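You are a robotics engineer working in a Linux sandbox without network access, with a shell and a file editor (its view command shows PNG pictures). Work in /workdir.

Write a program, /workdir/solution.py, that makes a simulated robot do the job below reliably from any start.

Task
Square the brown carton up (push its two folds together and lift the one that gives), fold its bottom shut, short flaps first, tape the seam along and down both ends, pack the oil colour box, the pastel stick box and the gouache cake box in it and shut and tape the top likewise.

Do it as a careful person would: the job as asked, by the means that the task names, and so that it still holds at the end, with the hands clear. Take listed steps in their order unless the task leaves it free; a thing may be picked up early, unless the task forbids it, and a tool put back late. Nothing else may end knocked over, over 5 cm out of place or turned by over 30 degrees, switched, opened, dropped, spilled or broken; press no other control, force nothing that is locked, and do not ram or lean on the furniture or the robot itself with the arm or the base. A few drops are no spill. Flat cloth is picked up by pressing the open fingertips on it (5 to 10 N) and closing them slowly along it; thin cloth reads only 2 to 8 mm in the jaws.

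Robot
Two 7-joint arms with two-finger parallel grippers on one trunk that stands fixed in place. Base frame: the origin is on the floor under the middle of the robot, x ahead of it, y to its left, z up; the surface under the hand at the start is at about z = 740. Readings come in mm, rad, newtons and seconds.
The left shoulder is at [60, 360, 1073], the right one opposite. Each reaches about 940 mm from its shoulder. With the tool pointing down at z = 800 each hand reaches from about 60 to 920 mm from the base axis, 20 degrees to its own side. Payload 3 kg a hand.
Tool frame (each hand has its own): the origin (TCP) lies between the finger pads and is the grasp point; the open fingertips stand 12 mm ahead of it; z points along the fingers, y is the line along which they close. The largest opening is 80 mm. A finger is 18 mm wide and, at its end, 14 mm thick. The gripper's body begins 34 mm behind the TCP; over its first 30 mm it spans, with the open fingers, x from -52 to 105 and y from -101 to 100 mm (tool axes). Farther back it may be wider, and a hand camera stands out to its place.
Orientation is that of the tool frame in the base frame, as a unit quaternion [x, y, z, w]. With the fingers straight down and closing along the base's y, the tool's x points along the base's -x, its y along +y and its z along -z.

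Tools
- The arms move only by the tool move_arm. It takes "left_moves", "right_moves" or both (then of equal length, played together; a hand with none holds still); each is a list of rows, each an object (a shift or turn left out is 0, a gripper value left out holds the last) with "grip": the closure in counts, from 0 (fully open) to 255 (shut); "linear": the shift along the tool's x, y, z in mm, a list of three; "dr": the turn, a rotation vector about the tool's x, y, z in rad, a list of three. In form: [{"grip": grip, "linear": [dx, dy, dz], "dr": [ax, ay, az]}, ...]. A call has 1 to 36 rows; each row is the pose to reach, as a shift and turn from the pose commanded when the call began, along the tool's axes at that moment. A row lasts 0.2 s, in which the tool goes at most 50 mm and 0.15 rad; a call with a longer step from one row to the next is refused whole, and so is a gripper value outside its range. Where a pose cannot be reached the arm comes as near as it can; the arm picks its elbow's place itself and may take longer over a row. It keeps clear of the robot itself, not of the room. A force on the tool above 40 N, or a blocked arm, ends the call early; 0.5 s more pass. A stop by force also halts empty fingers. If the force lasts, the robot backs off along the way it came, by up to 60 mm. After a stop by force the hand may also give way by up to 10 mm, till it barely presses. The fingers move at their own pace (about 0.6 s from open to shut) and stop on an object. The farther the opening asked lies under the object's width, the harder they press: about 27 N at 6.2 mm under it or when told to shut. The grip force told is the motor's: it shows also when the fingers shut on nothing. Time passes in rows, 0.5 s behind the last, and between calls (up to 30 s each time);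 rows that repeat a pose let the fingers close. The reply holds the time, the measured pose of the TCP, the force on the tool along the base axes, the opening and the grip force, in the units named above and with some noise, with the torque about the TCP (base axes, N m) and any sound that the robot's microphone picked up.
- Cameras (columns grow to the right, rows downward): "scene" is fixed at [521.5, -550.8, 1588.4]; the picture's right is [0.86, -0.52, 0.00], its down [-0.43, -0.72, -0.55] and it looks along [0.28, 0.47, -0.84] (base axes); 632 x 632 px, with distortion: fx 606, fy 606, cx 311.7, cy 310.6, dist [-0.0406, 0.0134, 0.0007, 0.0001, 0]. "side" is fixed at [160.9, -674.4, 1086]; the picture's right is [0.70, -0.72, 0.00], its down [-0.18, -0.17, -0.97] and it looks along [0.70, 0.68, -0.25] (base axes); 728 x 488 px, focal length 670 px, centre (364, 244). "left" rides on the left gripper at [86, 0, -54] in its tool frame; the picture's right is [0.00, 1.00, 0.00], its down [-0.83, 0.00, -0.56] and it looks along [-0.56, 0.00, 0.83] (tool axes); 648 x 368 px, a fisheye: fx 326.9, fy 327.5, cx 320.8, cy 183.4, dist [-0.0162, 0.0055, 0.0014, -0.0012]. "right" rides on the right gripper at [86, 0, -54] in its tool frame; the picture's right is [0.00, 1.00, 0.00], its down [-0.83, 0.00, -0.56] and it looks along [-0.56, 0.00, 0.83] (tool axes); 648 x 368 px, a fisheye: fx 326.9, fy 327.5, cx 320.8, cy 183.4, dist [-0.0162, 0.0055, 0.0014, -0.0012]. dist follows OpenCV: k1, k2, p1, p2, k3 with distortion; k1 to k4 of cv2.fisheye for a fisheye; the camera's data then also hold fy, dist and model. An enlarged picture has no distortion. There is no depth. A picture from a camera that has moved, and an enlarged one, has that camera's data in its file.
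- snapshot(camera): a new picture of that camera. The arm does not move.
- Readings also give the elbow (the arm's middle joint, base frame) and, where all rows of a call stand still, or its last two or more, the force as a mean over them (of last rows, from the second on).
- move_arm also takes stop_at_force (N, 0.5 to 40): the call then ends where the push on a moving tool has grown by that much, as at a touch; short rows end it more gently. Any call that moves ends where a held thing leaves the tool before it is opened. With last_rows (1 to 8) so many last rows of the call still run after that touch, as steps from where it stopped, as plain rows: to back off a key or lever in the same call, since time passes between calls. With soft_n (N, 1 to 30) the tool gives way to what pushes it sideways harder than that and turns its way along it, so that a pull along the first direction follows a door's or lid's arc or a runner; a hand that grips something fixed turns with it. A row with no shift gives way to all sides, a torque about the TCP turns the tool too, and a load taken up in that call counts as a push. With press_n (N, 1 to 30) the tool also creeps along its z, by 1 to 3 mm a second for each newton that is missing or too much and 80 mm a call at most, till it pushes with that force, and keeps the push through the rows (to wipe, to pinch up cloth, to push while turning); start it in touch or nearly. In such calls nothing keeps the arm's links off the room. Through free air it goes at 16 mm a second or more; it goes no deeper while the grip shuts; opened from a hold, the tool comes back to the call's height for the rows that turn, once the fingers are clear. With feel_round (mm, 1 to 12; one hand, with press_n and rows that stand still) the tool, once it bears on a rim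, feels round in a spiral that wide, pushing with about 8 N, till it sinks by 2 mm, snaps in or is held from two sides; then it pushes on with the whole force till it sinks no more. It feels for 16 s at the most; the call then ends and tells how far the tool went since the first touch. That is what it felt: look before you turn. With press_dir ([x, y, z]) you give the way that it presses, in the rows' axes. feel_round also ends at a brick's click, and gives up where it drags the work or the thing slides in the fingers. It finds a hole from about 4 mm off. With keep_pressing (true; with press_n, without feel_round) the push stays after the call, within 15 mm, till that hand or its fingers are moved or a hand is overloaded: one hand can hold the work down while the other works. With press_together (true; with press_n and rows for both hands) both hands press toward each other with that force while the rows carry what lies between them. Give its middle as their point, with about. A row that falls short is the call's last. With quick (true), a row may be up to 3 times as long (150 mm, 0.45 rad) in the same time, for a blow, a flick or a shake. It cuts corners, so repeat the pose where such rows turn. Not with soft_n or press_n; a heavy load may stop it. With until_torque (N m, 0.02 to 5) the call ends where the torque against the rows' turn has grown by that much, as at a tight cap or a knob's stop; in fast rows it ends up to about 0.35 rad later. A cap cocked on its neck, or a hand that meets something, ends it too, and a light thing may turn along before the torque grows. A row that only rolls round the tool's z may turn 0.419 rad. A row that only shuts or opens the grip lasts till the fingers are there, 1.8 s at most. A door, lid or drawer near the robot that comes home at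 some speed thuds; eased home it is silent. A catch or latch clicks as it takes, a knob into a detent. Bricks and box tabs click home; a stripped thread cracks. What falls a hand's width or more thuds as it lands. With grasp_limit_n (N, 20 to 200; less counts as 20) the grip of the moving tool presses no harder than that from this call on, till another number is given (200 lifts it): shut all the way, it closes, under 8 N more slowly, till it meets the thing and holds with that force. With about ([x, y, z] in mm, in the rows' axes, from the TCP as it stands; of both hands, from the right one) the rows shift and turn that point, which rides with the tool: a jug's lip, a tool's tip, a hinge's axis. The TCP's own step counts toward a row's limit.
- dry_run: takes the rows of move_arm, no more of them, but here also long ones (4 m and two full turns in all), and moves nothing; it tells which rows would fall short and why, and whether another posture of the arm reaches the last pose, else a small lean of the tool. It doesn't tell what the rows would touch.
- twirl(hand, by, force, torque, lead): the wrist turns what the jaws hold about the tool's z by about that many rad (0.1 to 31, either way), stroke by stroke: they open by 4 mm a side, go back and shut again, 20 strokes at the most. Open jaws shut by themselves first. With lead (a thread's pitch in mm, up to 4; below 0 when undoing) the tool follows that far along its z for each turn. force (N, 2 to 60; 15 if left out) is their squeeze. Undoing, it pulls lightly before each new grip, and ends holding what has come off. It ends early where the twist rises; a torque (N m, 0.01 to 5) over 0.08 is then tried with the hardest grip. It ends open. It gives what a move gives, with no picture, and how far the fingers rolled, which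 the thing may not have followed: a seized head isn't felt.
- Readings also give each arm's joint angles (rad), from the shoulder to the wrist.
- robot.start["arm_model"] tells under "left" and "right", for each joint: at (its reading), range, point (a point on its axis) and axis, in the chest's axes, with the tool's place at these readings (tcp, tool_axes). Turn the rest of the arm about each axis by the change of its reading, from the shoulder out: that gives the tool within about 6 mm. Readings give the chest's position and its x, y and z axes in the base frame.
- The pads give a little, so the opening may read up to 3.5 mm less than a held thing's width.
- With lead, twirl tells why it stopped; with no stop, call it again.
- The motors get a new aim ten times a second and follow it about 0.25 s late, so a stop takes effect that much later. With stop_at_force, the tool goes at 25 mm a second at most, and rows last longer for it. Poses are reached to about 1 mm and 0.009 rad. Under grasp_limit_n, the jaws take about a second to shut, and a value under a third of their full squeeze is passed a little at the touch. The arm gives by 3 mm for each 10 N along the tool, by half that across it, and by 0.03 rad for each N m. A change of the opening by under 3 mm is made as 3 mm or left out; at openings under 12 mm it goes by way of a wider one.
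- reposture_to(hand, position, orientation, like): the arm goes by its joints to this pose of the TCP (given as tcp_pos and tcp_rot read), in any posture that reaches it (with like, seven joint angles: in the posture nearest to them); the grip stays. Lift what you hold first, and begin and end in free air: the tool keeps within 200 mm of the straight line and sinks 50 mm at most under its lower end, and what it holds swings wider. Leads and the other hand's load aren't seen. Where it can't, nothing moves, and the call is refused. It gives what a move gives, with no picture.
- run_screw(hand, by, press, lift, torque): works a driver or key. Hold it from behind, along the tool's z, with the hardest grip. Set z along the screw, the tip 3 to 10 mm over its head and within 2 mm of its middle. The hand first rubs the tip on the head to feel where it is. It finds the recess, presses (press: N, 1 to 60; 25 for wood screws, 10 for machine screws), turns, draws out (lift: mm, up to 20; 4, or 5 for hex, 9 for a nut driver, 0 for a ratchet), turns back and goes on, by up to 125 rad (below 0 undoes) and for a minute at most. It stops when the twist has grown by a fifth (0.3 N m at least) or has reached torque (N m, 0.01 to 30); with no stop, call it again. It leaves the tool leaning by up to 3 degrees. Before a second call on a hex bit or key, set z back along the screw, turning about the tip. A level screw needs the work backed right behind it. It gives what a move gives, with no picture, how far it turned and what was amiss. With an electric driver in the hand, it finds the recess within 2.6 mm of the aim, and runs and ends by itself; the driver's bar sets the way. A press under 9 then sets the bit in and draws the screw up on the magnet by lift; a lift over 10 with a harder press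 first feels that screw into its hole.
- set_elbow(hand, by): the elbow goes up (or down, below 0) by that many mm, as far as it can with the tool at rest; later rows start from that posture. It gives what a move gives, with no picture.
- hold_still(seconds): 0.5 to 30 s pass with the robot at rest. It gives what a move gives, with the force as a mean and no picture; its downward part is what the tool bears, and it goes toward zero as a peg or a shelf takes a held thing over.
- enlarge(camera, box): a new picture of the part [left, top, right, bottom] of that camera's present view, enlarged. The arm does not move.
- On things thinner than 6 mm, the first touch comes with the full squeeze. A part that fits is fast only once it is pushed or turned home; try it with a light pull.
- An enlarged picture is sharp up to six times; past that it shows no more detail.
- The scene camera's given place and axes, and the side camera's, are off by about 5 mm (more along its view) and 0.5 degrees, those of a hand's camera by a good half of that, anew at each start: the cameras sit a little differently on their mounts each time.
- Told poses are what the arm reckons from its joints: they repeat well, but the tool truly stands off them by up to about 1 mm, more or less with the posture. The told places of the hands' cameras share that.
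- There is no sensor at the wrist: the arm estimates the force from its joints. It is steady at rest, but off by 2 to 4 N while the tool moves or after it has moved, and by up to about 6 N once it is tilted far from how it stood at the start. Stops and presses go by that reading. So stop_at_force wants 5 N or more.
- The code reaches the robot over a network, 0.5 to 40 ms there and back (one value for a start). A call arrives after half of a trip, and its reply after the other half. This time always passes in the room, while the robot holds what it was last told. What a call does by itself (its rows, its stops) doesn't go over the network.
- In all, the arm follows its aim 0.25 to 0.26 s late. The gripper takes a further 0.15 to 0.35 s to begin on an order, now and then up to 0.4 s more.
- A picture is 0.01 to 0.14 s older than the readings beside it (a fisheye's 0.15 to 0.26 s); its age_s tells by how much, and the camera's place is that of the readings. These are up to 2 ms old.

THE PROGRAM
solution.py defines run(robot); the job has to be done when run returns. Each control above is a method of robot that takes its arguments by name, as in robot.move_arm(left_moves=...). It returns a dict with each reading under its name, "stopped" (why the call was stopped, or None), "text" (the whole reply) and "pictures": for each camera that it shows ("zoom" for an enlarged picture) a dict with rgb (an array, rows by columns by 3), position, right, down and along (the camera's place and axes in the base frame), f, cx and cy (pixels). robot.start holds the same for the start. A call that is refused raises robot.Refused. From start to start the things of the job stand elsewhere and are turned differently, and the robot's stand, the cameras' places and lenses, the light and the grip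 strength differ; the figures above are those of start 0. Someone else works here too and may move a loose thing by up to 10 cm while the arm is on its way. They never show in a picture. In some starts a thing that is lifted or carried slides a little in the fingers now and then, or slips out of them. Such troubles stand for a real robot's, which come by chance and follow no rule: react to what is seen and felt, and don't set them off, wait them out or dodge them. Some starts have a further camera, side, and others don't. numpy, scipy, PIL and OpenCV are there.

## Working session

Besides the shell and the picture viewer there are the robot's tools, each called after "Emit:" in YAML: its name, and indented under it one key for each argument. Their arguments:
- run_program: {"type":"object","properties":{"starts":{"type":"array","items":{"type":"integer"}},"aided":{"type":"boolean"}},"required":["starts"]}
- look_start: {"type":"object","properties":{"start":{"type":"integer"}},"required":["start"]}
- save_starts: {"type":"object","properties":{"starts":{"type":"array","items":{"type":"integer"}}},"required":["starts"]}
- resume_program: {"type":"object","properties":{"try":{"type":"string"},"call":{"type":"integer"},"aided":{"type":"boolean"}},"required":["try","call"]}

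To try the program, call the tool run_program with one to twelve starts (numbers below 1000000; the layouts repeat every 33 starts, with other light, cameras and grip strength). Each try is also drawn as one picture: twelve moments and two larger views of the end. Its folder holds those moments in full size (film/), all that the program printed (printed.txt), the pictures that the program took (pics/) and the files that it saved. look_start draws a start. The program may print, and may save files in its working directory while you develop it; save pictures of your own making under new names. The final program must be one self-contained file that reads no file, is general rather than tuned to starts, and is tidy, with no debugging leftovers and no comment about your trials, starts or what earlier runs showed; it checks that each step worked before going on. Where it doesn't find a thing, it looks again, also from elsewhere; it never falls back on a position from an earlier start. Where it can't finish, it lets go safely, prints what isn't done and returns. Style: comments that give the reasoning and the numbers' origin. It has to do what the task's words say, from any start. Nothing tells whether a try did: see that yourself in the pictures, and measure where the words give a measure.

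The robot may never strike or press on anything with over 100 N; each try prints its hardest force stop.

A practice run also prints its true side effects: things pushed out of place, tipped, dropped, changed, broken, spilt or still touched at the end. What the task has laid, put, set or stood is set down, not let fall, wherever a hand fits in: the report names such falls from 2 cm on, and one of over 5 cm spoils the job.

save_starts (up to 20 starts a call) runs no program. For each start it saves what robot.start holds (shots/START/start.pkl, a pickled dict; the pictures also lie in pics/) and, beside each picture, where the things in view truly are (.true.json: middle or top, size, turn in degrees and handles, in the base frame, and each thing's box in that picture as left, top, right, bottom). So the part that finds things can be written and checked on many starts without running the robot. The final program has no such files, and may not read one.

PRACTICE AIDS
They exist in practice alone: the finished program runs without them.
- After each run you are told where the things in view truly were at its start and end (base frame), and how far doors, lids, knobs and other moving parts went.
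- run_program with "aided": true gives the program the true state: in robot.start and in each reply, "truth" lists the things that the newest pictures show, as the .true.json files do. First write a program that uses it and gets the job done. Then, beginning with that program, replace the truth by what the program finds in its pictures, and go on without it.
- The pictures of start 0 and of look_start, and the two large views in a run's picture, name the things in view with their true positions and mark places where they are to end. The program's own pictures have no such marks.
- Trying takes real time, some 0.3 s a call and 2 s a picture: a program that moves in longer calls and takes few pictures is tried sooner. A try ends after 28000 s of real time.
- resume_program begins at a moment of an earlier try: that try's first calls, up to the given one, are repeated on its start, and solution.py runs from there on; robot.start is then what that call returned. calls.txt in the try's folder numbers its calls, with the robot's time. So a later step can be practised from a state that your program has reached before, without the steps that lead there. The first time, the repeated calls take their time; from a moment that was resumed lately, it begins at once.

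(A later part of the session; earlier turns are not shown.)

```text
truly, parts that move: brown carton front bottom flap turns from 90 (shut) to 0 (open) degrees: 0 at the start, -6.1 to 90.3 on the way, 90 at the end; brown carton left bottom flap turns from 90 (shut) to 0 (open) degrees: 0 at the start, 0 to 112.6 on the way, 89.7 at the end; brown carton back bottom flap turns from 90 (shut) to 0 (open) degrees: 0 at the start, -2 to 90.3 on the way, 90 at the end; brown carton right bottom flap turns from 90 (shut) to 0 (open) degrees: -0 at the start, -0 to 120.8 on the way, 89.7 at the end; brown carton left wall turns from 90 (shut) to 0 (open) degrees: 2 at the start, 2 to 132.8 on the way, 88.8 at the end; brown carton back wall turns from 90 (shut) to 0 (open) degrees: 178 at the start, 47.2 to 178 on the way, 91.2 at the end; brown carton left top flap turns from 90 (shut) to 0 (open) degrees: 0 at the start, 0 to 117.5 on the way, 90 at the end; brown carton front top flap turns from 90 (shut) to 0 (open) degrees: 0 at the start, -52.8 to 90.3 on the way, 90.3 at the end
The carton is packed, shut and taped.

start 459: the program ran to its end; ended at 848 s after 486 calls; force stops 0; side effects: none; picture: runs/088_start459/film.png
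truly, at the start (base frame, mm): brown carton middle [750.0, -240.0, 742.0], turned -105.0 degrees; oil colour box middle [671.0, -39.0, 755.0], turned 165.0 degrees; brown carton inside top [709.0, -229.0, 818.0], turned -105.0 degrees; pastel stick box middle [742.0, 87.0, 753.0], turned 179.0 degrees; gouache cake box middle [861.0, -38.0, 751.0], turned -52.0 degrees; brown carton back bottom flap middle [628.0, -362.0, 751.0], turned to 0.0 degrees (shut 90.0, open 0.0); brown carton right bottom flap middle [622.0, -397.0, 744.0], turned to -0.0 degrees (shut 90.0, open 0.0); brown carton right wall middle [702.0, -419.0, 744.0], turned to 2.0 degrees (shut 90.0, open 0.0); brown carton back wall middle [711.0, -385.0, 751.0], turned to 178.0 degrees (shut 90.0, open 0.0); brown carton front bottom flap middle [666.0, -217.0, 742.0], turned to 0.0 degrees (shut 90.0, open 0.0); brown carton right top flap middle [782.0, -440.0, 744.0], turned to -0.0 degrees (shut 90.0, open 0.0); brown carton back top flap middle [794.0, -407.0, 751.0], turned to 0.0 degrees (shut 90.0, open 0.0); brown carton left bottom flap middle [679.0, -185.0, 748.0], turned to 0.0 degrees (shut 90.0, open 0.0); red tape gun middle [754.0, -616.0, 769.0], turned 10.0 degrees; brown carton left wall middle [759.0, -206.0, 748.0], turned to 2.0 degrees (shut 90.0, open 0.0)
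truly, at the end (base frame, mm): brown carton middle [685.0, 25.0, 790.0], turned -6.0 degrees; oil colour box middle [678.0, -53.0, 758.0], turned -96.0 degrees; brown carton inside top [678.0, -51.0, 748.0], turned -6.0 degrees; pastel stick box middle [676.0, -53.0, 786.0], turned -96.0 degrees; gouache cake box middle [678.0, -51.0, 810.0], turned -96.0 degrees; brown carton back top flap middle [676.0, -90.0, 838.0], turned to 90.3 degrees (shut 90.0, open 0.0); brown carton back wall middle [672.0, -128.0, 790.0], turned to 90.8 degrees (shut 90.0, open 0.0); brown carton left top flap middle [606.0, -44.0, 834.0], turned to 90.0 degrees (shut 90.0, open 0.0)
truly, parts that move: brown carton back bottom flap turns from 90 (shut) to 0 (open) degrees: 0 at the start, -1.9 to 90.3 on the way, 90 at the end; brown carton right bottom flap turns from 90 (shut) to 0 (open) degrees: -0 at the start, -0 to 120.1 on the way, 89.7 at the end; brown carton right wall turns from 90 (shut) to 0 (open) degrees: 2 at the start, 2 to 133.5 on the way, 89.2 at the end; brown carton back wall turns from 90 (shut) to 0 (open) degrees: 178 at the start, 46.5 to 178 on the way, 90.8 at the end; brown carton front bottom flap turns from 90 (shut) to 0 (open) degrees: 0 at the start, -4.7 to 90.3 on the way, 90 at the end; brown carton right top flap turns from 90 (shut) to 0 (open) degrees: -0 at the start, -0 to 120.6 on the way, 90 at the end; brown carton back top flap turns from 90 (shut) to 0 (open) degrees: 0 at the start, -51.7 to 90.3 on the way, 90.3 at the end; brown carton left bottom flap turns from 90 (shut) to 0 (open) degrees: 0 at the start, 0 to 117.4 on the way, 89.7 at the end
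The carton is packed, shut and taped.

start 430: the program ran to its end; ended at 892 s after 524 calls; force stops 0; side effects: none; picture: runs/088_start430/film.png
truly, at the start (base frame, mm): brown carton middle [645.0, -214.0, 742.0], turned -109.0 degrees; oil colour box middle [681.0, 11.0, 755.0], turned 5.0 degrees; brown carton inside top [606.0, -200.0, 818.0], turned -109.0 degrees; pastel stick box middle [616.0, 128.0, 753.0], turned 62.0 degrees; gouache cake box middle [829.0, 64.0, 751.0], turned -12.0 degrees; brown carton back bottom flap middle [515.0, -328.0, 751.0], turned to 0.0 degrees (shut 90.0, open 0.0); brown carton right bottom flap middle [507.0, -362.0, 744.0], turned to -0.0 degrees (shut 90.0, open 0.0); brown carton back wall middle [596.0, -356.0, 751.0], turned to 178.0 degrees (shut 90.0, open 0.0); brown carton front bottom flap middle [564.0, -186.0, 742.0], turned to 0.0 degrees (shut 90.0, open 0.0); brown carton left bottom flap middle [579.0, -154.0, 748.0], turned to 0.0 degrees (shut 90.0, open 0.0); brown carton right wall middle [585.0, -389.0, 744.0], turned to 2.0 degrees (shut 90.0, open 0.0); brown carton left wall middle [657.0, -181.0, 748.0], turned to 2.0 degrees (shut 90.0, open 0.0); brown carton back top flap middle [678.0, -384.0, 751.0], turned to 0.0 degrees (shut 90.0, open 0.0); brown carton right top flap middle [663.0, -416.0, 744.0], turned to -0.0 degrees (shut 90.0, open 0.0); brown carton front top flap middle [727.0, -243.0, 742.0], turned to 0.0 degrees (shut 90.0, open 0.0); brown carton left top flap middle [735.0, -208.0, 748.0], turned to 0.0 degrees (shut 90.0, open 0.0)
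truly, at the end (base frame, mm): brown carton middle [637.0, 58.0, 790.0], turned -6.0 degrees; oil colour box middle [629.0, -19.0, 758.0], turned 84.0 degrees; brown carton inside top [629.0, -19.0, 748.0], turned -6.0 degrees; pastel stick box middle [629.0, -20.0, 786.0], turned 85.0 degrees; gouache cake box middle [629.0, -19.0, 810.0], turned -95.0 degrees; red tape gun middle [655.0, -562.0, 769.0], turned 6.0 degrees; brown carton back top flap middle [626.0, -57.0, 838.0], turned to 90.3 degrees (shut 90.0, open 0.0); brown carton back wall middle [623.0, -95.0, 790.0], turned to 90.5 degrees (shut 90.0, open 0.0)
truly, parts that move: brown carton back bottom flap turns from 90 (shut) to 0 (open) degrees: 0 at the start, -1.9 to 90.3 on the way, 90 at the end; brown carton right bottom flap turns from 90 (shut) to 0 (open) degrees: -0 at the start, -0 to 119.4 on the way, 89.7 at the end; brown carton back wall turns from 90 (shut) to 0 (open) degrees: 178 at the start, 47 to 178 on the way, 90.5 at the end; brown carton front bottom flap turns from 90 (shut) to 0 (open) degrees: 0 at the start, -5.5 to 90.3 on the way, 90 at the end; brown carton left bottom flap turns from 90 (shut) to 0 (open) degrees: 0 at the start, 0 to 117.9 on the way, 89.7 at the end; brown carton right wall turns from 90 (shut) to 0 (open) degrees: 2 at the start, 2 to 133 on the way, 89.5 at the end; brown carton left wall turns from 90 (shut) to 0 (open) degrees: 2 at the start, 2 to 133 on the way, 89.5 at the end; brown carton back top flap turns from 90 (shut) to 0 (open) degrees: 0 at the start, -51.7 to 90.3 on the way, 90.3 at the end
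The carton is packed, shut and taped.

start 434: the program ran to its end; ended at 1291 s after 751 calls; force stops 0; side effects: none; picture: runs/088_start434/film.png
truly, at the start (base frame, mm): brown carton middle [650.0, -128.0, 742.0], turned -78.0 degrees; oil colour box middle [539.0, 123.0, 755.0], turned 127.0 degrees; brown carton inside top [608.0, -136.0, 818.0], turned -78.0 degrees; pastel stick box middle [676.0, 223.0, 753.0], turned -74.0 degrees; gouache cake box middle [747.0, 88.0, 751.0], turned -171.0 degrees; brown carton back bottom flap middle [595.0, -292.0, 751.0], turned to 0.0 degrees (shut 90.0, open 0.0); brown carton front bottom flap middle [565.0, -145.0, 742.0], turned to 0.0 degrees (shut 90.0, open 0.0); brown carton right bottom flap middle [606.0, -325.0, 744.0], turned to -0.0 degrees (shut 90.0, open 0.0); brown carton left bottom flap middle [562.0, -110.0, 748.0], turned to 0.0 degrees (shut 90.0, open 0.0); brown carton back wall middle [680.0, -275.0, 751.0], turned to 178.0 degrees (shut 90.0, open 0.0); brown carton right wall middle [687.0, -309.0, 744.0], turned to 2.0 degrees (shut 90.0, open 0.0); brown carton left wall middle [643.0, -93.0, 748.0], turned to 2.0 degrees (shut 90.0, open 0.0); brown carton back top flap middle [764.0, -257.0, 751.0], turned to 0.0 degrees (shut 90.0, open 0.0); red tape gun middle [654.0, -466.0, 769.0], turned 10.0 degrees; brown carton right top flap middle [768.0, -292.0, 744.0], turned to -0.0 degrees (shut 90.0, open 0.0); brown carton front top flap middle [734.0, -110.0, 742.0], turned to 0.0 degrees (shut 90.0, open 0.0)
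truly, at the end (base frame, mm): brown carton middle [638.0, 58.0, 790.0], turned -6.0 degrees; oil colour box middle [626.0, -20.0, 758.0], turned 85.0 degrees; brown carton inside top [630.0, -19.0, 748.0], turned -6.0 degrees; pastel stick box middle [627.0, -21.0, 786.0], turned -95.0 degrees; gouache cake box middle [627.0, -19.0, 810.0], turned 84.0 degrees; red tape gun middle [653.0, -467.0, 769.0], turned 4.0 degrees; brown carton back top flap middle [626.0, -57.0, 838.0], turned to 90.3 degrees (shut 90.0, open 0.0); brown carton back wall middle [622.0, -95.0, 790.0], turned to 90.3 degrees (shut 90.0, open 0.0)
truly, parts that move: brown carton back bottom flap turns from 90 (shut) to 0 (open) degrees: 0 at the start, -1.9 to 90.3 on the way, 90 at the end; brown carton front bottom flap turns from 90 (shut) to 0 (open) degrees: 0 at the start, -7.3 to 90.3 on the way, 90 at the end; brown carton right bottom flap turns from 90 (shut) to 0 (open) degrees: -0 at the start, -0 to 121.4 on the way, 89.7 at the end; brown carton left bottom flap turns from 90 (shut) to 0 (open) degrees: 0 at the start, 0 to 116.9 on the way, 89.7 at the end; brown carton back wall turns from 90 (shut) to 0 (open) degrees: 178 at the start, 46.8 to 178 on the way, 90.3 at the end; brown carton right wall turns from 90 (shut) to 0 (open) degrees: 2 at the start, 2 to 133.2 on the way, 89.7 at the end; brown carton left wall turns from 90 (shut) to 0 (open) degrees: 2 at the start, 2 to 133.2 on the way, 89.7 at the end; brown carton back top flap turns from 90 (shut) to 0 (open) degrees: 0 at the start, -52 to 90.3 on the way, 90.3 at the end
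While shutting and taping its bottom: something slipped from the right hand
The carton is packed, shut and taped.

start 452: the program ran to its end; ended at 952 s after 541 calls; force stops 0; side effects: none; picture: runs/088_start452/film.png
truly, at the start (base frame, mm): brown carton middle [675.0, -85.0, 742.0], turned -90.0 degrees; oil colour box middle [626.0, 223.0, 755.0], turned 42.0 degrees; brown carton inside top [633.0, -85.0, 818.0], turned -90.0 degrees; pastel stick box middle [867.0, 157.0, 753.0], turned 64.0 degrees; gouache cake box middle [730.0, 188.0, 751.0], turned -84.0 degrees; brown carton back bottom flap middle [589.0, -235.0, 751.0], turned to 0.0 degrees (shut 90.0, open 0.0); brown carton right bottom flap middle [593.0, -270.0, 744.0], turned to -0.0 degrees (shut 90.0, open 0.0); brown carton front bottom flap middle [589.0, -85.0, 742.0], turned to 0.0 degrees (shut 90.0, open 0.0); brown carton left bottom flap middle [593.0, -50.0, 748.0], turned to 0.0 degrees (shut 90.0, open 0.0); brown carton back wall middle [675.0, -235.0, 751.0], turned to 178.0 degrees (shut 90.0, open 0.0); brown carton right wall middle [675.0, -270.0, 744.0], turned to 2.0 degrees (shut 90.0, open 0.0); brown carton left wall middle [675.0, -50.0, 748.0], turned to 2.0 degrees (shut 90.0, open 0.0); brown carton back top flap middle [761.0, -235.0, 751.0], turned to 0.0 degrees (shut 90.0, open 0.0); brown carton right top flap middle [757.0, -270.0, 744.0], turned to -0.0 degrees (shut 90.0, open 0.0); brown carton front top flap middle [761.0, -85.0, 742.0], turned to 0.0 degrees (shut 90.0, open 0.0); brown carton left top flap middle [757.0, -50.0, 748.0], turned to 0.0 degrees (shut 90.0, open 0.0)
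truly, at the end (base frame, mm): brown carton middle [636.0, 58.0, 790.0], turned -6.0 degrees; oil colour box middle [633.0, -16.0, 758.0], turned 84.0 degrees; brown carton inside top [628.0, -18.0, 748.0], turned -6.0 degrees; pastel stick box middle [631.0, -18.0, 786.0], turned -96.0 degrees; gouache cake box middle [631.0, -18.0, 810.0], turned 84.0 degrees; red tape gun middle [702.0, -464.0, 769.0], turned 10.0 degrees; brown carton back top flap middle [625.0, -57.0, 838.0], turned to 90.3 degrees (shut 90.0, open 0.0); brown carton back wall middle [621.0, -95.0, 790.0], turned to 90.4 degrees (shut 90.0, open 0.0)
truly, parts that move: brown carton back bottom flap turns from 90 (shut) to 0 (open) degrees: 0 at the start, -1.9 to 90.3 on the way, 90 at the end; brown carton right bottom flap turns from 90 (shut) to 0 (open) degrees: -0 at the start, -0 to 119 on the way, 89.7 at the end; brown carton front bottom flap turns from 90 (shut) to 0 (open) degrees: 0 at the start, -6.4 to 90.3 on the way, 90 at the end; brown carton left bottom flap turns from 90 (shut) to 0 (open) degrees: 0 at the start, 0 to 117.7 on the way, 89.7 at the end; brown carton back wall turns from 90 (shut) to 0 (open) degrees: 178 at the start, 46.6 to 178 on the way, 90.4 at the end; brown carton right wall turns from 90 (shut) to 0 (open) degrees: 2 at the start, 2 to 133.4 on the way, 89.6 at the end; brown carton left wall turns from 90 (shut) to 0 (open) degrees: 2 at the start, 2 to 133.4 on the way, 89.6 at the end; brown carton back top flap turns from 90 (shut) to 0 (open) degrees: 0 at the start, -51.8 to 90.3 on the way, 90.3 at the end
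The carton is packed, shut and taped.

start 456: the program ran to its end; ended at 870 s after 509 calls; force stops 0; side effects: none; picture: runs/088_start456/film.png
truly, at the start (base frame, mm): brown carton middle [587.0, -211.0, 742.0], turned 3.0 degrees; oil colour box middle [614.0, -2.0, 755.0], turned 74.0 degrees; brown carton inside top [589.0, -253.0, 818.0], turned 3.0 degrees; pastel stick box middle [848.0, 84.0, 753.0], turned -115.0 degrees; gouache cake box middle [591.0, 144.0, 751.0], turned -14.0 degrees; brown carton left bottom flap middle [557.0, -295.0, 748.0], turned to 0.0 degrees (shut 90.0, open 0.0); brown carton front bottom flap middle [592.0, -297.0, 742.0], turned to 0.0 degrees (shut 90.0, open 0.0); red tape gun middle [654.0, -516.0, 769.0], turned 10.0 degrees; brown carton left wall middle [552.0, -213.0, 748.0], turned to 2.0 degrees (shut 90.0, open 0.0); brown carton back bottom flap middle [742.0, -288.0, 751.0], turned to 0.0 degrees (shut 90.0, open 0.0); brown carton left top flap middle [547.0, -131.0, 748.0], turned to 0.0 degrees (shut 90.0, open 0.0); brown carton front top flap middle [582.0, -125.0, 742.0], turned to 0.0 degrees (shut 90.0, open 0.0); brown carton right bottom flap middle [776.0, -283.0, 744.0], turned to -0.0 degrees (shut 90.0, open 0.0); brown carton back wall middle [737.0, -202.0, 751.0], turned to 178.0 degrees (shut 90.0, open 0.0); brown carton back top flap middle [732.0, -116.0, 751.0], turned to 0.0 degrees (shut 90.0, open 0.0); brown carton right top flap middle [767.0, -118.0, 744.0], turned to -0.0 degrees (shut 90.0, open 0.0)
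truly, at the end (base frame, mm): brown carton middle [633.0, 58.0, 790.0], turned -5.0 degrees; oil colour box middle [630.0, -18.0, 758.0], turned 85.0 degrees; pastel stick box middle [630.0, -19.0, 786.0], turned -95.0 degrees; gouache cake box middle [629.0, -19.0, 810.0], turned 85.0 degrees; red tape gun middle [653.0, -516.0, 769.0], turned 8.0 degrees; brown carton back top flap middle [625.0, -58.0, 838.0], turned to 90.3 degrees (shut 90.0, open 0.0); brown carton back wall middle [622.0, -96.0, 790.0], turned to 91.0 degrees (shut 90.0, open 0.0)
truly, parts that move: brown carton left bottom flap turns from 90 (shut) to 0 (open) degrees: 0 at the start, 0 to 116.7 on the way, 89.7 at the end; brown carton front bottom flap turns from 90 (shut) to 0 (open) degrees: 0 at the start, -5.7 to 90.3 on the way, 90 at the end; brown carton left wall turns from 90 (shut) to 0 (open) degrees: 2 at the start, 2 to 132.8 on the way, 89 at the end; brown carton back bottom flap turns from 90 (shut) to 0 (open) degrees: 0 at the start, -1.9 to 90.3 on the way, 90 at the end; brown carton left top flap turns from 90 (shut) to 0 (open) degrees: 0 at the start, 0 to 116.6 on the way, 90 at the end; brown carton front top flap turns from 90 (shut) to 0 (open) degrees: 0 at the start, -53.4 to 90.3 on the way, 90.3 at the end; brown carton right bottom flap turns from 90 (shut) to 0 (open) degrees: -0 at the start, -0 to 120.2 on the way, 89.7 at the end; brown carton back wall turns from 90 (shut) to 0 (open) degrees: 178 at the start, 47.2 to 178 on the way, 91 at the end
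The carton is packed, shut and taped.
```

```bash
cd /workdir; ls; wc src/*.py
```

```text
__pycache__
dev
pics
runs
shots
solution.py
src
start0
tmp
   283   1630  12942 src/a_base.py
   124    848   6905 src/b_eyes.py
   506   3403  26470 src/b_sight.py
   911   6381  51990 src/c_steps.py
    22    100    984 src/d_run.py
    32    150   1411 src/y_run.py
   100    912   7225 src/z_dev.py
  1978  13424 107927 total
```

```bash
cd /workdir; dev/lg 088:448 "stopped in row|standing\[|While" 40 240
```

```text
 # 39 standing[2] [671.8 -51.7 -5.9 2.9 -0.3 -2. -18.8 -23.5] ERR [-2.7 0.3 0.1 0.2 -0.3 -2. 4.3 -0.4]
 # 42 standing[2] [671.4 -51.4 -5.8 2.8 -0.3 0.6 -19.1 -23.6] ERR [-3.1 0.6 0.2 0.1 -0.3 0.6 4. -0.5]
 # 43 standing[2] [673.9 -51.7 -5.8 2.2 0.4 -0.4 1.1 -4.4] ERR [-0.6 0.3 0.2 -0.4 0.4 -0.4 4.2 -0.2]
 # 44 standing[2] [672.2 -51.8 -5.8 2.5 1.7 42.9 1.5 -4.4] ERR [-2.3 0.2 0.2 -0.2 1.7 -1. 4.6 -0.2]
 # 45 standing[2] [671.2 -51.4 -5.8 2.6 -0.1 56. 1.5 -4.7] ERR [-2.8 0.6 0.2 0.3 -0.1 -1.3 4.6 -0.5]
 # 46 standing[2] [671.7 -51.3 -5.9 2.3 45.3 56.4 1.2 -4.4] ERR [-2.3 0.7 0.1 0.1 1.9 -0.9 4.3 -0.2]
 # 47 standing[2] [669.9 -50.4 -5.9 2.4 62.7 56.4 1. -4.2] ERR [-2.1 0.6 0.1 0.1 3.9 -0.8 4.1 0.]
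 # 48 standing[2] [668.8 -50.2 -5.7 0.9 62.4 56.5 1.1 -3.9] ERR [-2.2 0.8 0.3 0. 3.7 -0.8 4.2 0.3]
880.2 fold_long_flaps:1451 L[678. 4.4 923.6]F[0.4 0.2 2.8]o2.6g0m66 C[668 -148 790] y177.0 t90 phi92 b 90 90 90 90 t 59 80 7 -1 stopped in row 15 (left hand): the force on the tool passed its limit at 46 N (the readings are from after the s
<run_path>.Trouble: stopped in row 15 (left hand): the force on the tool passed its limit at 46 N (the readings are from after the stop); the commanded pose is now the measured one
 # 49 standing[2] [671.2 -70.8 -2.7 -1.4 63.4 56.3 1.1 -3.4] ERR [-2.8 0.7 0.3 0.1 4.7 -1. 4.2 -0.5]
 # 50 standing[2] [671.2 -52. -5.6 -0.2 62.3 56.2 1.3 -1.3] ERR [-2.3 0.5 0.4 0.1 3.6 -1.1 4.4 1.4]
939.6 fold_long_flaps:1451 L[682. 5. 924.7]F[3.2 -1.9 3.3]o1.0g0m63 C[669 -148 790] y176.0 t90 phi92 b 90 90 90 90 t 59 80 6 -1 stopped in row 14 (left hand): the force on the tool passed its limit at 45 N (the readings are from after the s
<run_path>.Trouble: stopped in row 14 (left hand): the force on the tool passed its limit at 45 N (the readings are from after the stop); the commanded pose is now the measured one
 # 51 standing[2] [673.6 -70.7 -3.5 -1.7 63.1 56.5 1.3 -1.8] ERR [-2.4 0.8 0.5 -0.4 4.4 -0.8 4.3 0.4]
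 # 52 standing[2] [674. -52. -5.5 -0.7 65. 58.8 1.4 -2.1] ERR [-2.5 0.5 0.5 -0.4 6.3 1.5 4.5 -0.]
997.1 fold_long_flaps:1451 L[683. 3.8 923.2]F[1.8 -1.7 2.3]o1.9g0m57 C[672 -150 790] y177.0 t90 phi92 b 90 90 90 90 t 59 80 6 -1 stopped in row 15 (left hand): the force on the tool passed its limit at 49 N (the readings are from after the 
<run_path>.Trouble: stopped in row 15 (left hand): the force on the tool passed its limit at 49 N (the readings are from after the stop); the commanded pose is now the measured one
 # 53 standing[2] [676.6 -72.3 -3. -1.5 64.5 56.4 1.1 -1.2] ERR [-2.4 0.7 0. 0.7 5.8 -0.9 4.1 0.5]
 # 54 standing[2] [675.9 -52.4 -5.6 0. 63.1 56.3 1.3 -1.2] ERR [-2.6 1.1 0.4 0.4 4.4 -1. 4.4 0.4]
1056.7 fold_long_flaps:1451 L[685.7 2. 922.6]F[0.2 -2.7 4.]o1.0g0m61 C[674 -152 790] y177.0 t90 phi92 b 90 90 90 90 t 59 80 6 1 stopped in row 15 (left hand): the force on the tool passed its limit at 44 N (the readings are from after the s
<run_path>.Trouble: stopped in row 15 (left hand): the force on the tool passed its limit at 44 N (the readings are from after the stop); the commanded pose is now the measured one
 # 55 standing[2] [678.4 -74.8 -3.1 -1.5 63.5 57.2 1. -1.] ERR [-2.1 0.7 -0.1 0.3 4.8 -0.1 4.1 0.3]
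 # 56 standing[2] [677.9 -51.4 -5.7 -0.3 63.4 56.5 1.3 -1.3] ERR [-2.6 1.1 0.3 -0. 4.7 -0.8 4.4 0.]
1112.6 fold_long_flaps:1451 L[687.8 4.4 923.]F[0.9 -1.5 3.3]o1.9g0m53 C[676 -149 790] y176.0 t90 phi92 b 90 90 90 90 t 59 80 6 -2 stopped in row 14 (left hand): the force on the tool passed its limit at 47 N (the readings are from after the
<run_path>.Trouble: stopped in row 14 (left hand): the force on the tool passed its limit at 47 N (the readings are from after the stop); the commanded pose is now the measured one
 # 57 standing[2] [680.1 -72. -3.2 -1.6 61.6 57.6 -1.2 -1.] ERR [-2.4 0.5 0.8 -0.8 2.9 0.3 1.8 0.2]
 # 58 standing[2] [680.6 -52.6 -5.8 0.1 63. 59. 1.2 -1.1] ERR [-2.4 0.9 0.2 0. 4.3 1.7 4.3 -0.]
1172.9 fold_long_flaps:1451 L[689.9 3.5 922.4]F[-0.1 -1.1 3.9]o2.2g0m60 C[678 -151 790] y177.0 t90 phi92 b 90 90 90 90 t 59 80 6 -1 stopped in row 14 (left hand): the force on the tool passed its limit at 44 N (the readings are from after t
<run_path>.Trouble: stopped in row 14 (left hand): the force on the tool passed its limit at 44 N (the readings are from after the stop); the commanded pose is now the measured one
 # 59 standing[2] [682.4 -73.9 -3. -1.7 62.3 56.8 1.1 -1.] ERR [-2.1 0.6 0. 0.1 3.6 -0.5 4.2 0.]
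 # 60 standing[2] [682.3 -52.4 -5.9 -0.2 62.2 56.2 1. -0.7] ERR [-2.2 1.1 0.1 0.2 3.5 -1.1 4.1 0.3]
 # 61 standing[2] [683.7 -54.2 -6.2 -0.5 88.1 87.5 51.5 45.] ERR [-2.8 -0.7 -0.2 -0.1 1. 0.7 1.1 -0.5]
 # 62 standing[1] [684.2 -49.3 -6.8 0. 90. 90. 90. 90.] ERR [-2.3 4.2 -0.8 0.3 0.2 0.2 -0.1 -0.1]
 # 64 standing[2] [684.7 -53. -6.6 0. 90. 90. 90. 90.] ERR [-2.8 0.5 -0.6 0.3 0. 0. -0.3 -0.3]
 # 66 standing[2] [677.4 -35.6 52.3 0. 90. 90. 90. 90.] ERR [-1.1 0.9 0.3 0.1 0. 0. -0.3 -0.3]
 # 67 standing[2] [685.5 -22.7 -40. 0. 90. 90. 90. 90.] ERR [-1.5 1.8 -0. -0.5 0. 0. -0.3 -0.3]
 # 68 standing[2] [672.9 -51.2 -6.7 0. 90. 90. 90. 90.] ERR [-2.6 1.3 -0.7 0.3 0. 0. -0.3 -0.2]
 # 69 standing[1] [677.5 -47.1 -6.1 0. 90. 90. 90. 90.] ERR [2. 5.4 -0.1 0.3 0. 0. -0.3 -0.2]
 # 71 standing[2] [675.1 -51.9 -6.2 0. 90. 90. 90. 90.] ERR [-2.4 1.1 -0.2 0.4 0. 0. -0.2 -0.3]
```

```bash
cd /workdir; cat src/a_base.py
```

```text
"""Erect a flat carton, tape its bottom, pack three paint boxes, tape its top.

Lengths are in mm, angles in degrees, forces in N; poses are (position, rotation matrix) in the base frame.
"""
from contextlib import suppress
from dataclasses import dataclass, field

import cv2
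import numpy as np
from scipy.optimize import minimize
from scipy.spatial.transform import Rotation

# ---------------------------------------------------------------- the things and the robot

TABLE = 740.0                      # height of the bench, from the task's description

# The carton. Creases lie in the middle of the card, so they are a card's thickness wider than the inside.
CARD = 3.6
LENGTH, WIDTH = 220.0, 150.0       # walls from crease to crease
END, SIDE = 111.6, 76.6            # from the middle to the hinges of the short and of the long flaps
FLAP = 75.0
WALL = 96.0                        # height of the long walls
SHORT_DROP = 4.0                   # the short flaps are hinged a card's thickness lower, to lie under the long ones
FLAT_SIZE = (2 * FLAP + WALL, LENGTH + WIDTH)
RIM_UPRIGHT = TABLE + CARD / 2 + WALL        # long flaps' hinges, with the carton on its shut bottom
RIM_INVERTED = TABLE + FLAP + 1.0 + WALL     # and with it standing on its open top flaps

# The boxes, lowest of the pile first: length, width, height.
BOXES = {'oil colour box': (125.0, 52.0, 30.0), 'pastel stick box': (95.0, 50.0, 26.0),
         'gouache cake box': (110.0, 44.0, 22.0)}

# The tape gun in its own axes: origin in the middle of its outline, x to the nose, z across its flat sides.
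GUN_LEVEL = TABLE + 29.0                     # its middle plane when it lies on its side
GUN_GRIP = np.array([-39.0, -17.5, 0.0])     # at the front end of the handle, which ends at -27
GUN_BUTT = np.array([-138.0, -17.5, 0.0])    # at its rear end, where the hand clears the roll however it lies
GUN_ROLL = np.array([34.0, 10.0, 25.0])      # the middle of the roll's upper side
GUN_ROLLER = np.array([140.5, -51.0, 0.0])
ROLLER_RADIUS = 12.0

TIP = 12.5                         # fingertips ahead of the TCP
FINGER = 9.0                       # half a finger's width
OUTWARD = {'left': 1, 'right': -1}
SHOULDER = {'left': np.array([60.0, 360.0, 1073.0]), 'right': np.array([60.0, -360.0, 1073.0])}
HANDS = ('left', 'right')
DOWN = np.diag([-1.0, 1.0, -1.0])  # fingers down, closing along y, camera on the robot's side
UP = np.array([0.0, 0.0, 1.0])


class Trouble(Exception):
    """A step did not go as planned."""


class Slipped(Trouble):
    """What the fingers held has left them."""


class OutOfReach(Trouble):
    """An arm came to the end of a joint's range."""


# ---------------------------------------------------------------- geometry

def vec(*values):
    return np.array(values, float)


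def unit(v):
    return np.asarray(v, float) / np.linalg.norm(v)


def cos_sin(angle):
    return np.cos(np.radians(angle)), np.sin(np.radians(angle))


def rot(axis, angle):
    return Rotation.from_euler(axis, angle, degrees=True).as_matrix()


def wrap(angle, around=0.0, period=360.0):
    return (angle - around + period / 2) % period - period / 2 + around


def bearing(v):
    return np.degrees(np.arctan2(v[1], v[0]))


def pointing_down(yaw, lean=0.0):
    """Fingers down, turned by yaw; a positive lean raises the camera's side, a negative one lowers it."""
    return rot('z', yaw) @ rot('y', lean) @ DOWN


def in_reach(hand, position, rotation):
    """Whether the wrist's centre, 210 behind the TCP and 88 toward the arm, stays 10 short of the stretched arm."""
    wrist = position - 210 * rotation[:, 2] - SHOULDER[hand]
    along = wrist @ rotation[:, 2]
    return np.hypot(along, np.sqrt(wrist @ wrist - along ** 2) - 88) < 705


@dataclass
class Place:
    """A point and a turn about the vertical: the axes in which a step's moves are laid out."""
    origin: np.ndarray
    yaw: float

    @property
    def turn(self):
        return rot('z', self.yaw)

    def at(self, x, y, z=0.0):
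        return self.origin + self.turn @ vec(x, y, z)

    def pose(self, position, rotation):
        return self.at(*position), self.turn @ rotation

    def local(self, points):
        return (points - self.origin) @ self.turn

    def is_near(self, other, distance, angle):
        return np.linalg.norm((self.origin - other.origin)[:2]) < distance and abs(wrap(self.yaw - other.yaw)) < angle


@dataclass
class Standing(Place):
    """The carton on end: origin in the middle of its upper rim, x along the seam and away from the robot."""
    skew: float = 0.0                                                # by how much it is out of square
    flaps: np.ndarray = field(default_factory=lambda: np.zeros(4))   # near, far, right, left; 0 upright, 90 shut


# ---------------------------------------------------------------- the arms

def counts(opening):
    return int(round(255 * (1 - np.clip(opening, 0, 80) / 80)))


class Arms:
    """Moves the hands along poses given in the base frame, and keeps the last readings."""

    def __init__(self, robot):
        self.robot = robot
        self.last = robot.start
        self.aim = {hand: self.pose(hand) for hand in HANDS}     # rows count from the pose last commanded
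        self.holding = dict.fromkeys(HANDS)
        self.heard = ''

    def pose(self, hand):
        return (np.array(self.last[hand + '_tcp_pos'], float),
                Rotation.from_quat(self.last[hand + '_tcp_rot']).as_matrix())

    def force(self, hand):
        return np.array(self.last[hand + '_contact_force'], float)

    def opening(self, hand):
        return self.last[hand + '_opening']

    def _call(self, method, **arguments):
        self.last = getattr(self.robot, method)(**arguments)
        self.heard += ' '.join(line for line in self.last['text'].split('\n') if line.startswith('heard'))

    def _steps(self, ways, step, turn):
        """Cuts the hands' ways into rows, so that both reach each of their way points together."""
        here = {hand: self.aim[hand] for hand in ways}
        steps = []
        for points in zip(*ways.values()):
            legs = {}
            for hand, (position, rotation) in zip(ways, points):
                p, r = here[hand]
                here[hand] = (p if position is None else position, r if rotation is None else rotation)
                legs[hand] = (p, here[hand][0] - p, r, Rotation.from_matrix(here[hand][1] @ r.T).as_rotvec())
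            n = max(max(np.linalg.norm(shift) / step, np.degrees(np.linalg.norm(spin)) / turn)
                    for _, shift, _, spin in legs.values())
            n = max(1, int(np.ceil(n)))
            steps += [{hand: (p + shift * i / n, Rotation.from_rotvec(spin * i / n).as_matrix() @ r)
                       for hand, (p, shift, r, spin) in legs.items()} for i in range(1, n + 1)]
        return steps

    def _row(self, hand, pose, opening):
        p, r = self.aim[hand]
        row = {'linear': (r.T @ (pose[0] - p)).tolist(), 'dr': Rotation.from_matrix(r.T @ pose[1]).as_rotvec().tolist()}
        return row if opening is None else {**row, 'grip': counts(opening)}

    def move(self, ways, step=45.0, turn=8.0, opening=None, until_force=None):
        """Plays {hand: [(position, rotation), ...]}, at most step mm and turn degrees a row; None keeps what is.

        With until_force it tells whether a touch ended the move; any other stop raises Trouble.
        """
        steps = self._steps(ways, step, turn)
        options = {} if until_force is None else {'stop_at_force': until_force}
        restarts = 0
        while steps:
            batch = steps[:36]
            rows = {hand + '_moves': [self._row(hand, s[hand], opening) for s in batch] for hand in ways}
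            self._call('move_arm', **rows, **options)
            stopped = self.last['stopped'] or ''
            if not stopped and 'out of reach' not in self.last['text']:
                self.aim.update(batch[-1])
                steps = steps[36:]
                continue
            self.aim.update({hand: self.pose(hand) for hand in ways})
            if 'left the tool' in stopped:
                hand = 'left' if 'left hand' in stopped else 'right'
                if self.holding[hand] or restarts > 3:
                    self.holding[hand] = None
                    raise Slipped(f'something slipped from the {hand} hand')
                # Shut fingers that push card count as holding it, and stop when it parts from them: just go on.
                restarts += 1
                gaps = [sum(np.linalg.norm(s[hand][0] - self.aim[hand][0]) for hand in ways) for s in batch]
                rest = steps[int(np.argmin(gaps)):]
                steps = self._steps({hand: [s[hand] for s in rest] for hand in ways}, step, turn)
            elif stopped and until_force is not None:
                return True
            else:
                raise Trouble(stopped) if stopped else OutOfReach('a pose was out of reach')
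        return False

    def go(self, hand, *way, **options):
        return self.move({hand: way}, **options)

    def both(self, pose, *stations, **options):
        """Moves both hands through pose(hand, *station) for each station."""
        return self.move({hand: [pose(hand, *station) for station in stations] for hand in HANDS}, **options)

    def shift(self, hand, by, **options):
        return self.go(hand, (self.aim[hand][0] + by, None), **options)

    def trim(self, *hands):
        """In free air, takes the readings for the aim, so that the arm's small lag is not carried into fine work."""
        self.aim.update({hand: self.pose(hand) for hand in hands})

    def grip(self, hand, opening, limit=200):
        """A limit on the force stays, and slows the fingers, until it is lifted by 200."""
        self._call('move_arm', **{hand + '_moves': [{'grip': counts(opening)}]}, grasp_limit_n=limit)

    def rest(self, seconds=0.5):
        self._call('hold_still', seconds=seconds)

    def yaw(self, hand):
        """The yaw of a hand that points down, counted on past 180 as its last joint has it."""
        position, rotation = self.aim[hand]
        by_joint = OUTWARD[hand] * np.degrees(self.last[hand + '_joint angles'][6]) + bearing(position - SHOULDER[hand])
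        return wrap(bearing(rotation[:, 1]) - 90, by_joint)

    def swing(self, hand, position, yaw, lean=0.0):
        """The way to a downward pose that turns the hand the way round that its last joint allows."""
        p0, r0 = self.aim[hand]
        yaw0, lean0 = self.yaw(hand), np.degrees(np.arcsin(r0[2, 0]))
        yaw = wrap(yaw, bearing(position - SHOULDER[hand]) - 45 * OUTWARD[hand])     # the joint runs from -209 to 119
        return [(p0 + (position - p0) * k, pointing_down(yaw0 + (yaw - yaw0) * k, lean0 + (lean - lean0) * k))
                for k in (1 / 3, 2 / 3, 1)]

    def travel(self, hand, position, yaw, lean=0.0, **options):
        self.travel_together({hand: (position, yaw, lean)}, **options)

    def travel_together(self, goals, **options):
        """Through free air to {hand: (position, yaw, lean)}, or to where a stretched arm ends just short of that."""
        for afresh in (False, True):
            if afresh:
                self.park(*goals)
            with suppress(OutOfReach):
                self.move({hand: self.swing(hand, *goal) for hand, goal in goals.items()}, **options)
            # With the upper arm upright, joints 1 and 3 are in line and may wind themselves up against each other.
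            if all(Place(self.aim[hand][0], self.yaw(hand)).is_near(Place(position, yaw), 25, 10)
                   and abs(self.aim[hand][0][2] - position[2]) < 25
                   and (afresh or abs(self.last[hand + '_joint angles'][2]) < 1.9)
                   for hand, (position, yaw, _) in goals.items()):
                return
        raise OutOfReach('a pose was out of reach')

    def park(self, *hands):
        """Up and aside, and into the plain elbow-up posture, from which every step's poses are well in range."""
        for hand in hands:
            side = OUTWARD[hand]
            home, yaw = vec(500, side * 380, 1100), -side * 45
            p = self.aim[hand][0]
            # What is left undone here by a joint at its end, the change of posture makes up for.
            with suppress(OutOfReach):
                self.go(hand, (vec(p[0], p[1], max(p[2], 1000)), None))
            with suppress(OutOfReach):
                self.go(hand, *self.swing(hand, home, yaw), opening=None if self.holding[hand] else 80)
            if np.linalg.norm(self.aim[hand][0] - home) > 1 or abs(self.last[hand + '_joint angles'][2]) > 0.4:
                self._call('reposture_to', hand=hand, position=home.tolist(),
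                           orientation=Rotation.from_matrix(pointing_down(yaw)).as_quat().tolist(),
                           like=[0.0, -0.2, 0.0, 2.2, 0.0, 1.1, -np.pi / 4])
                self.trim(hand)
```

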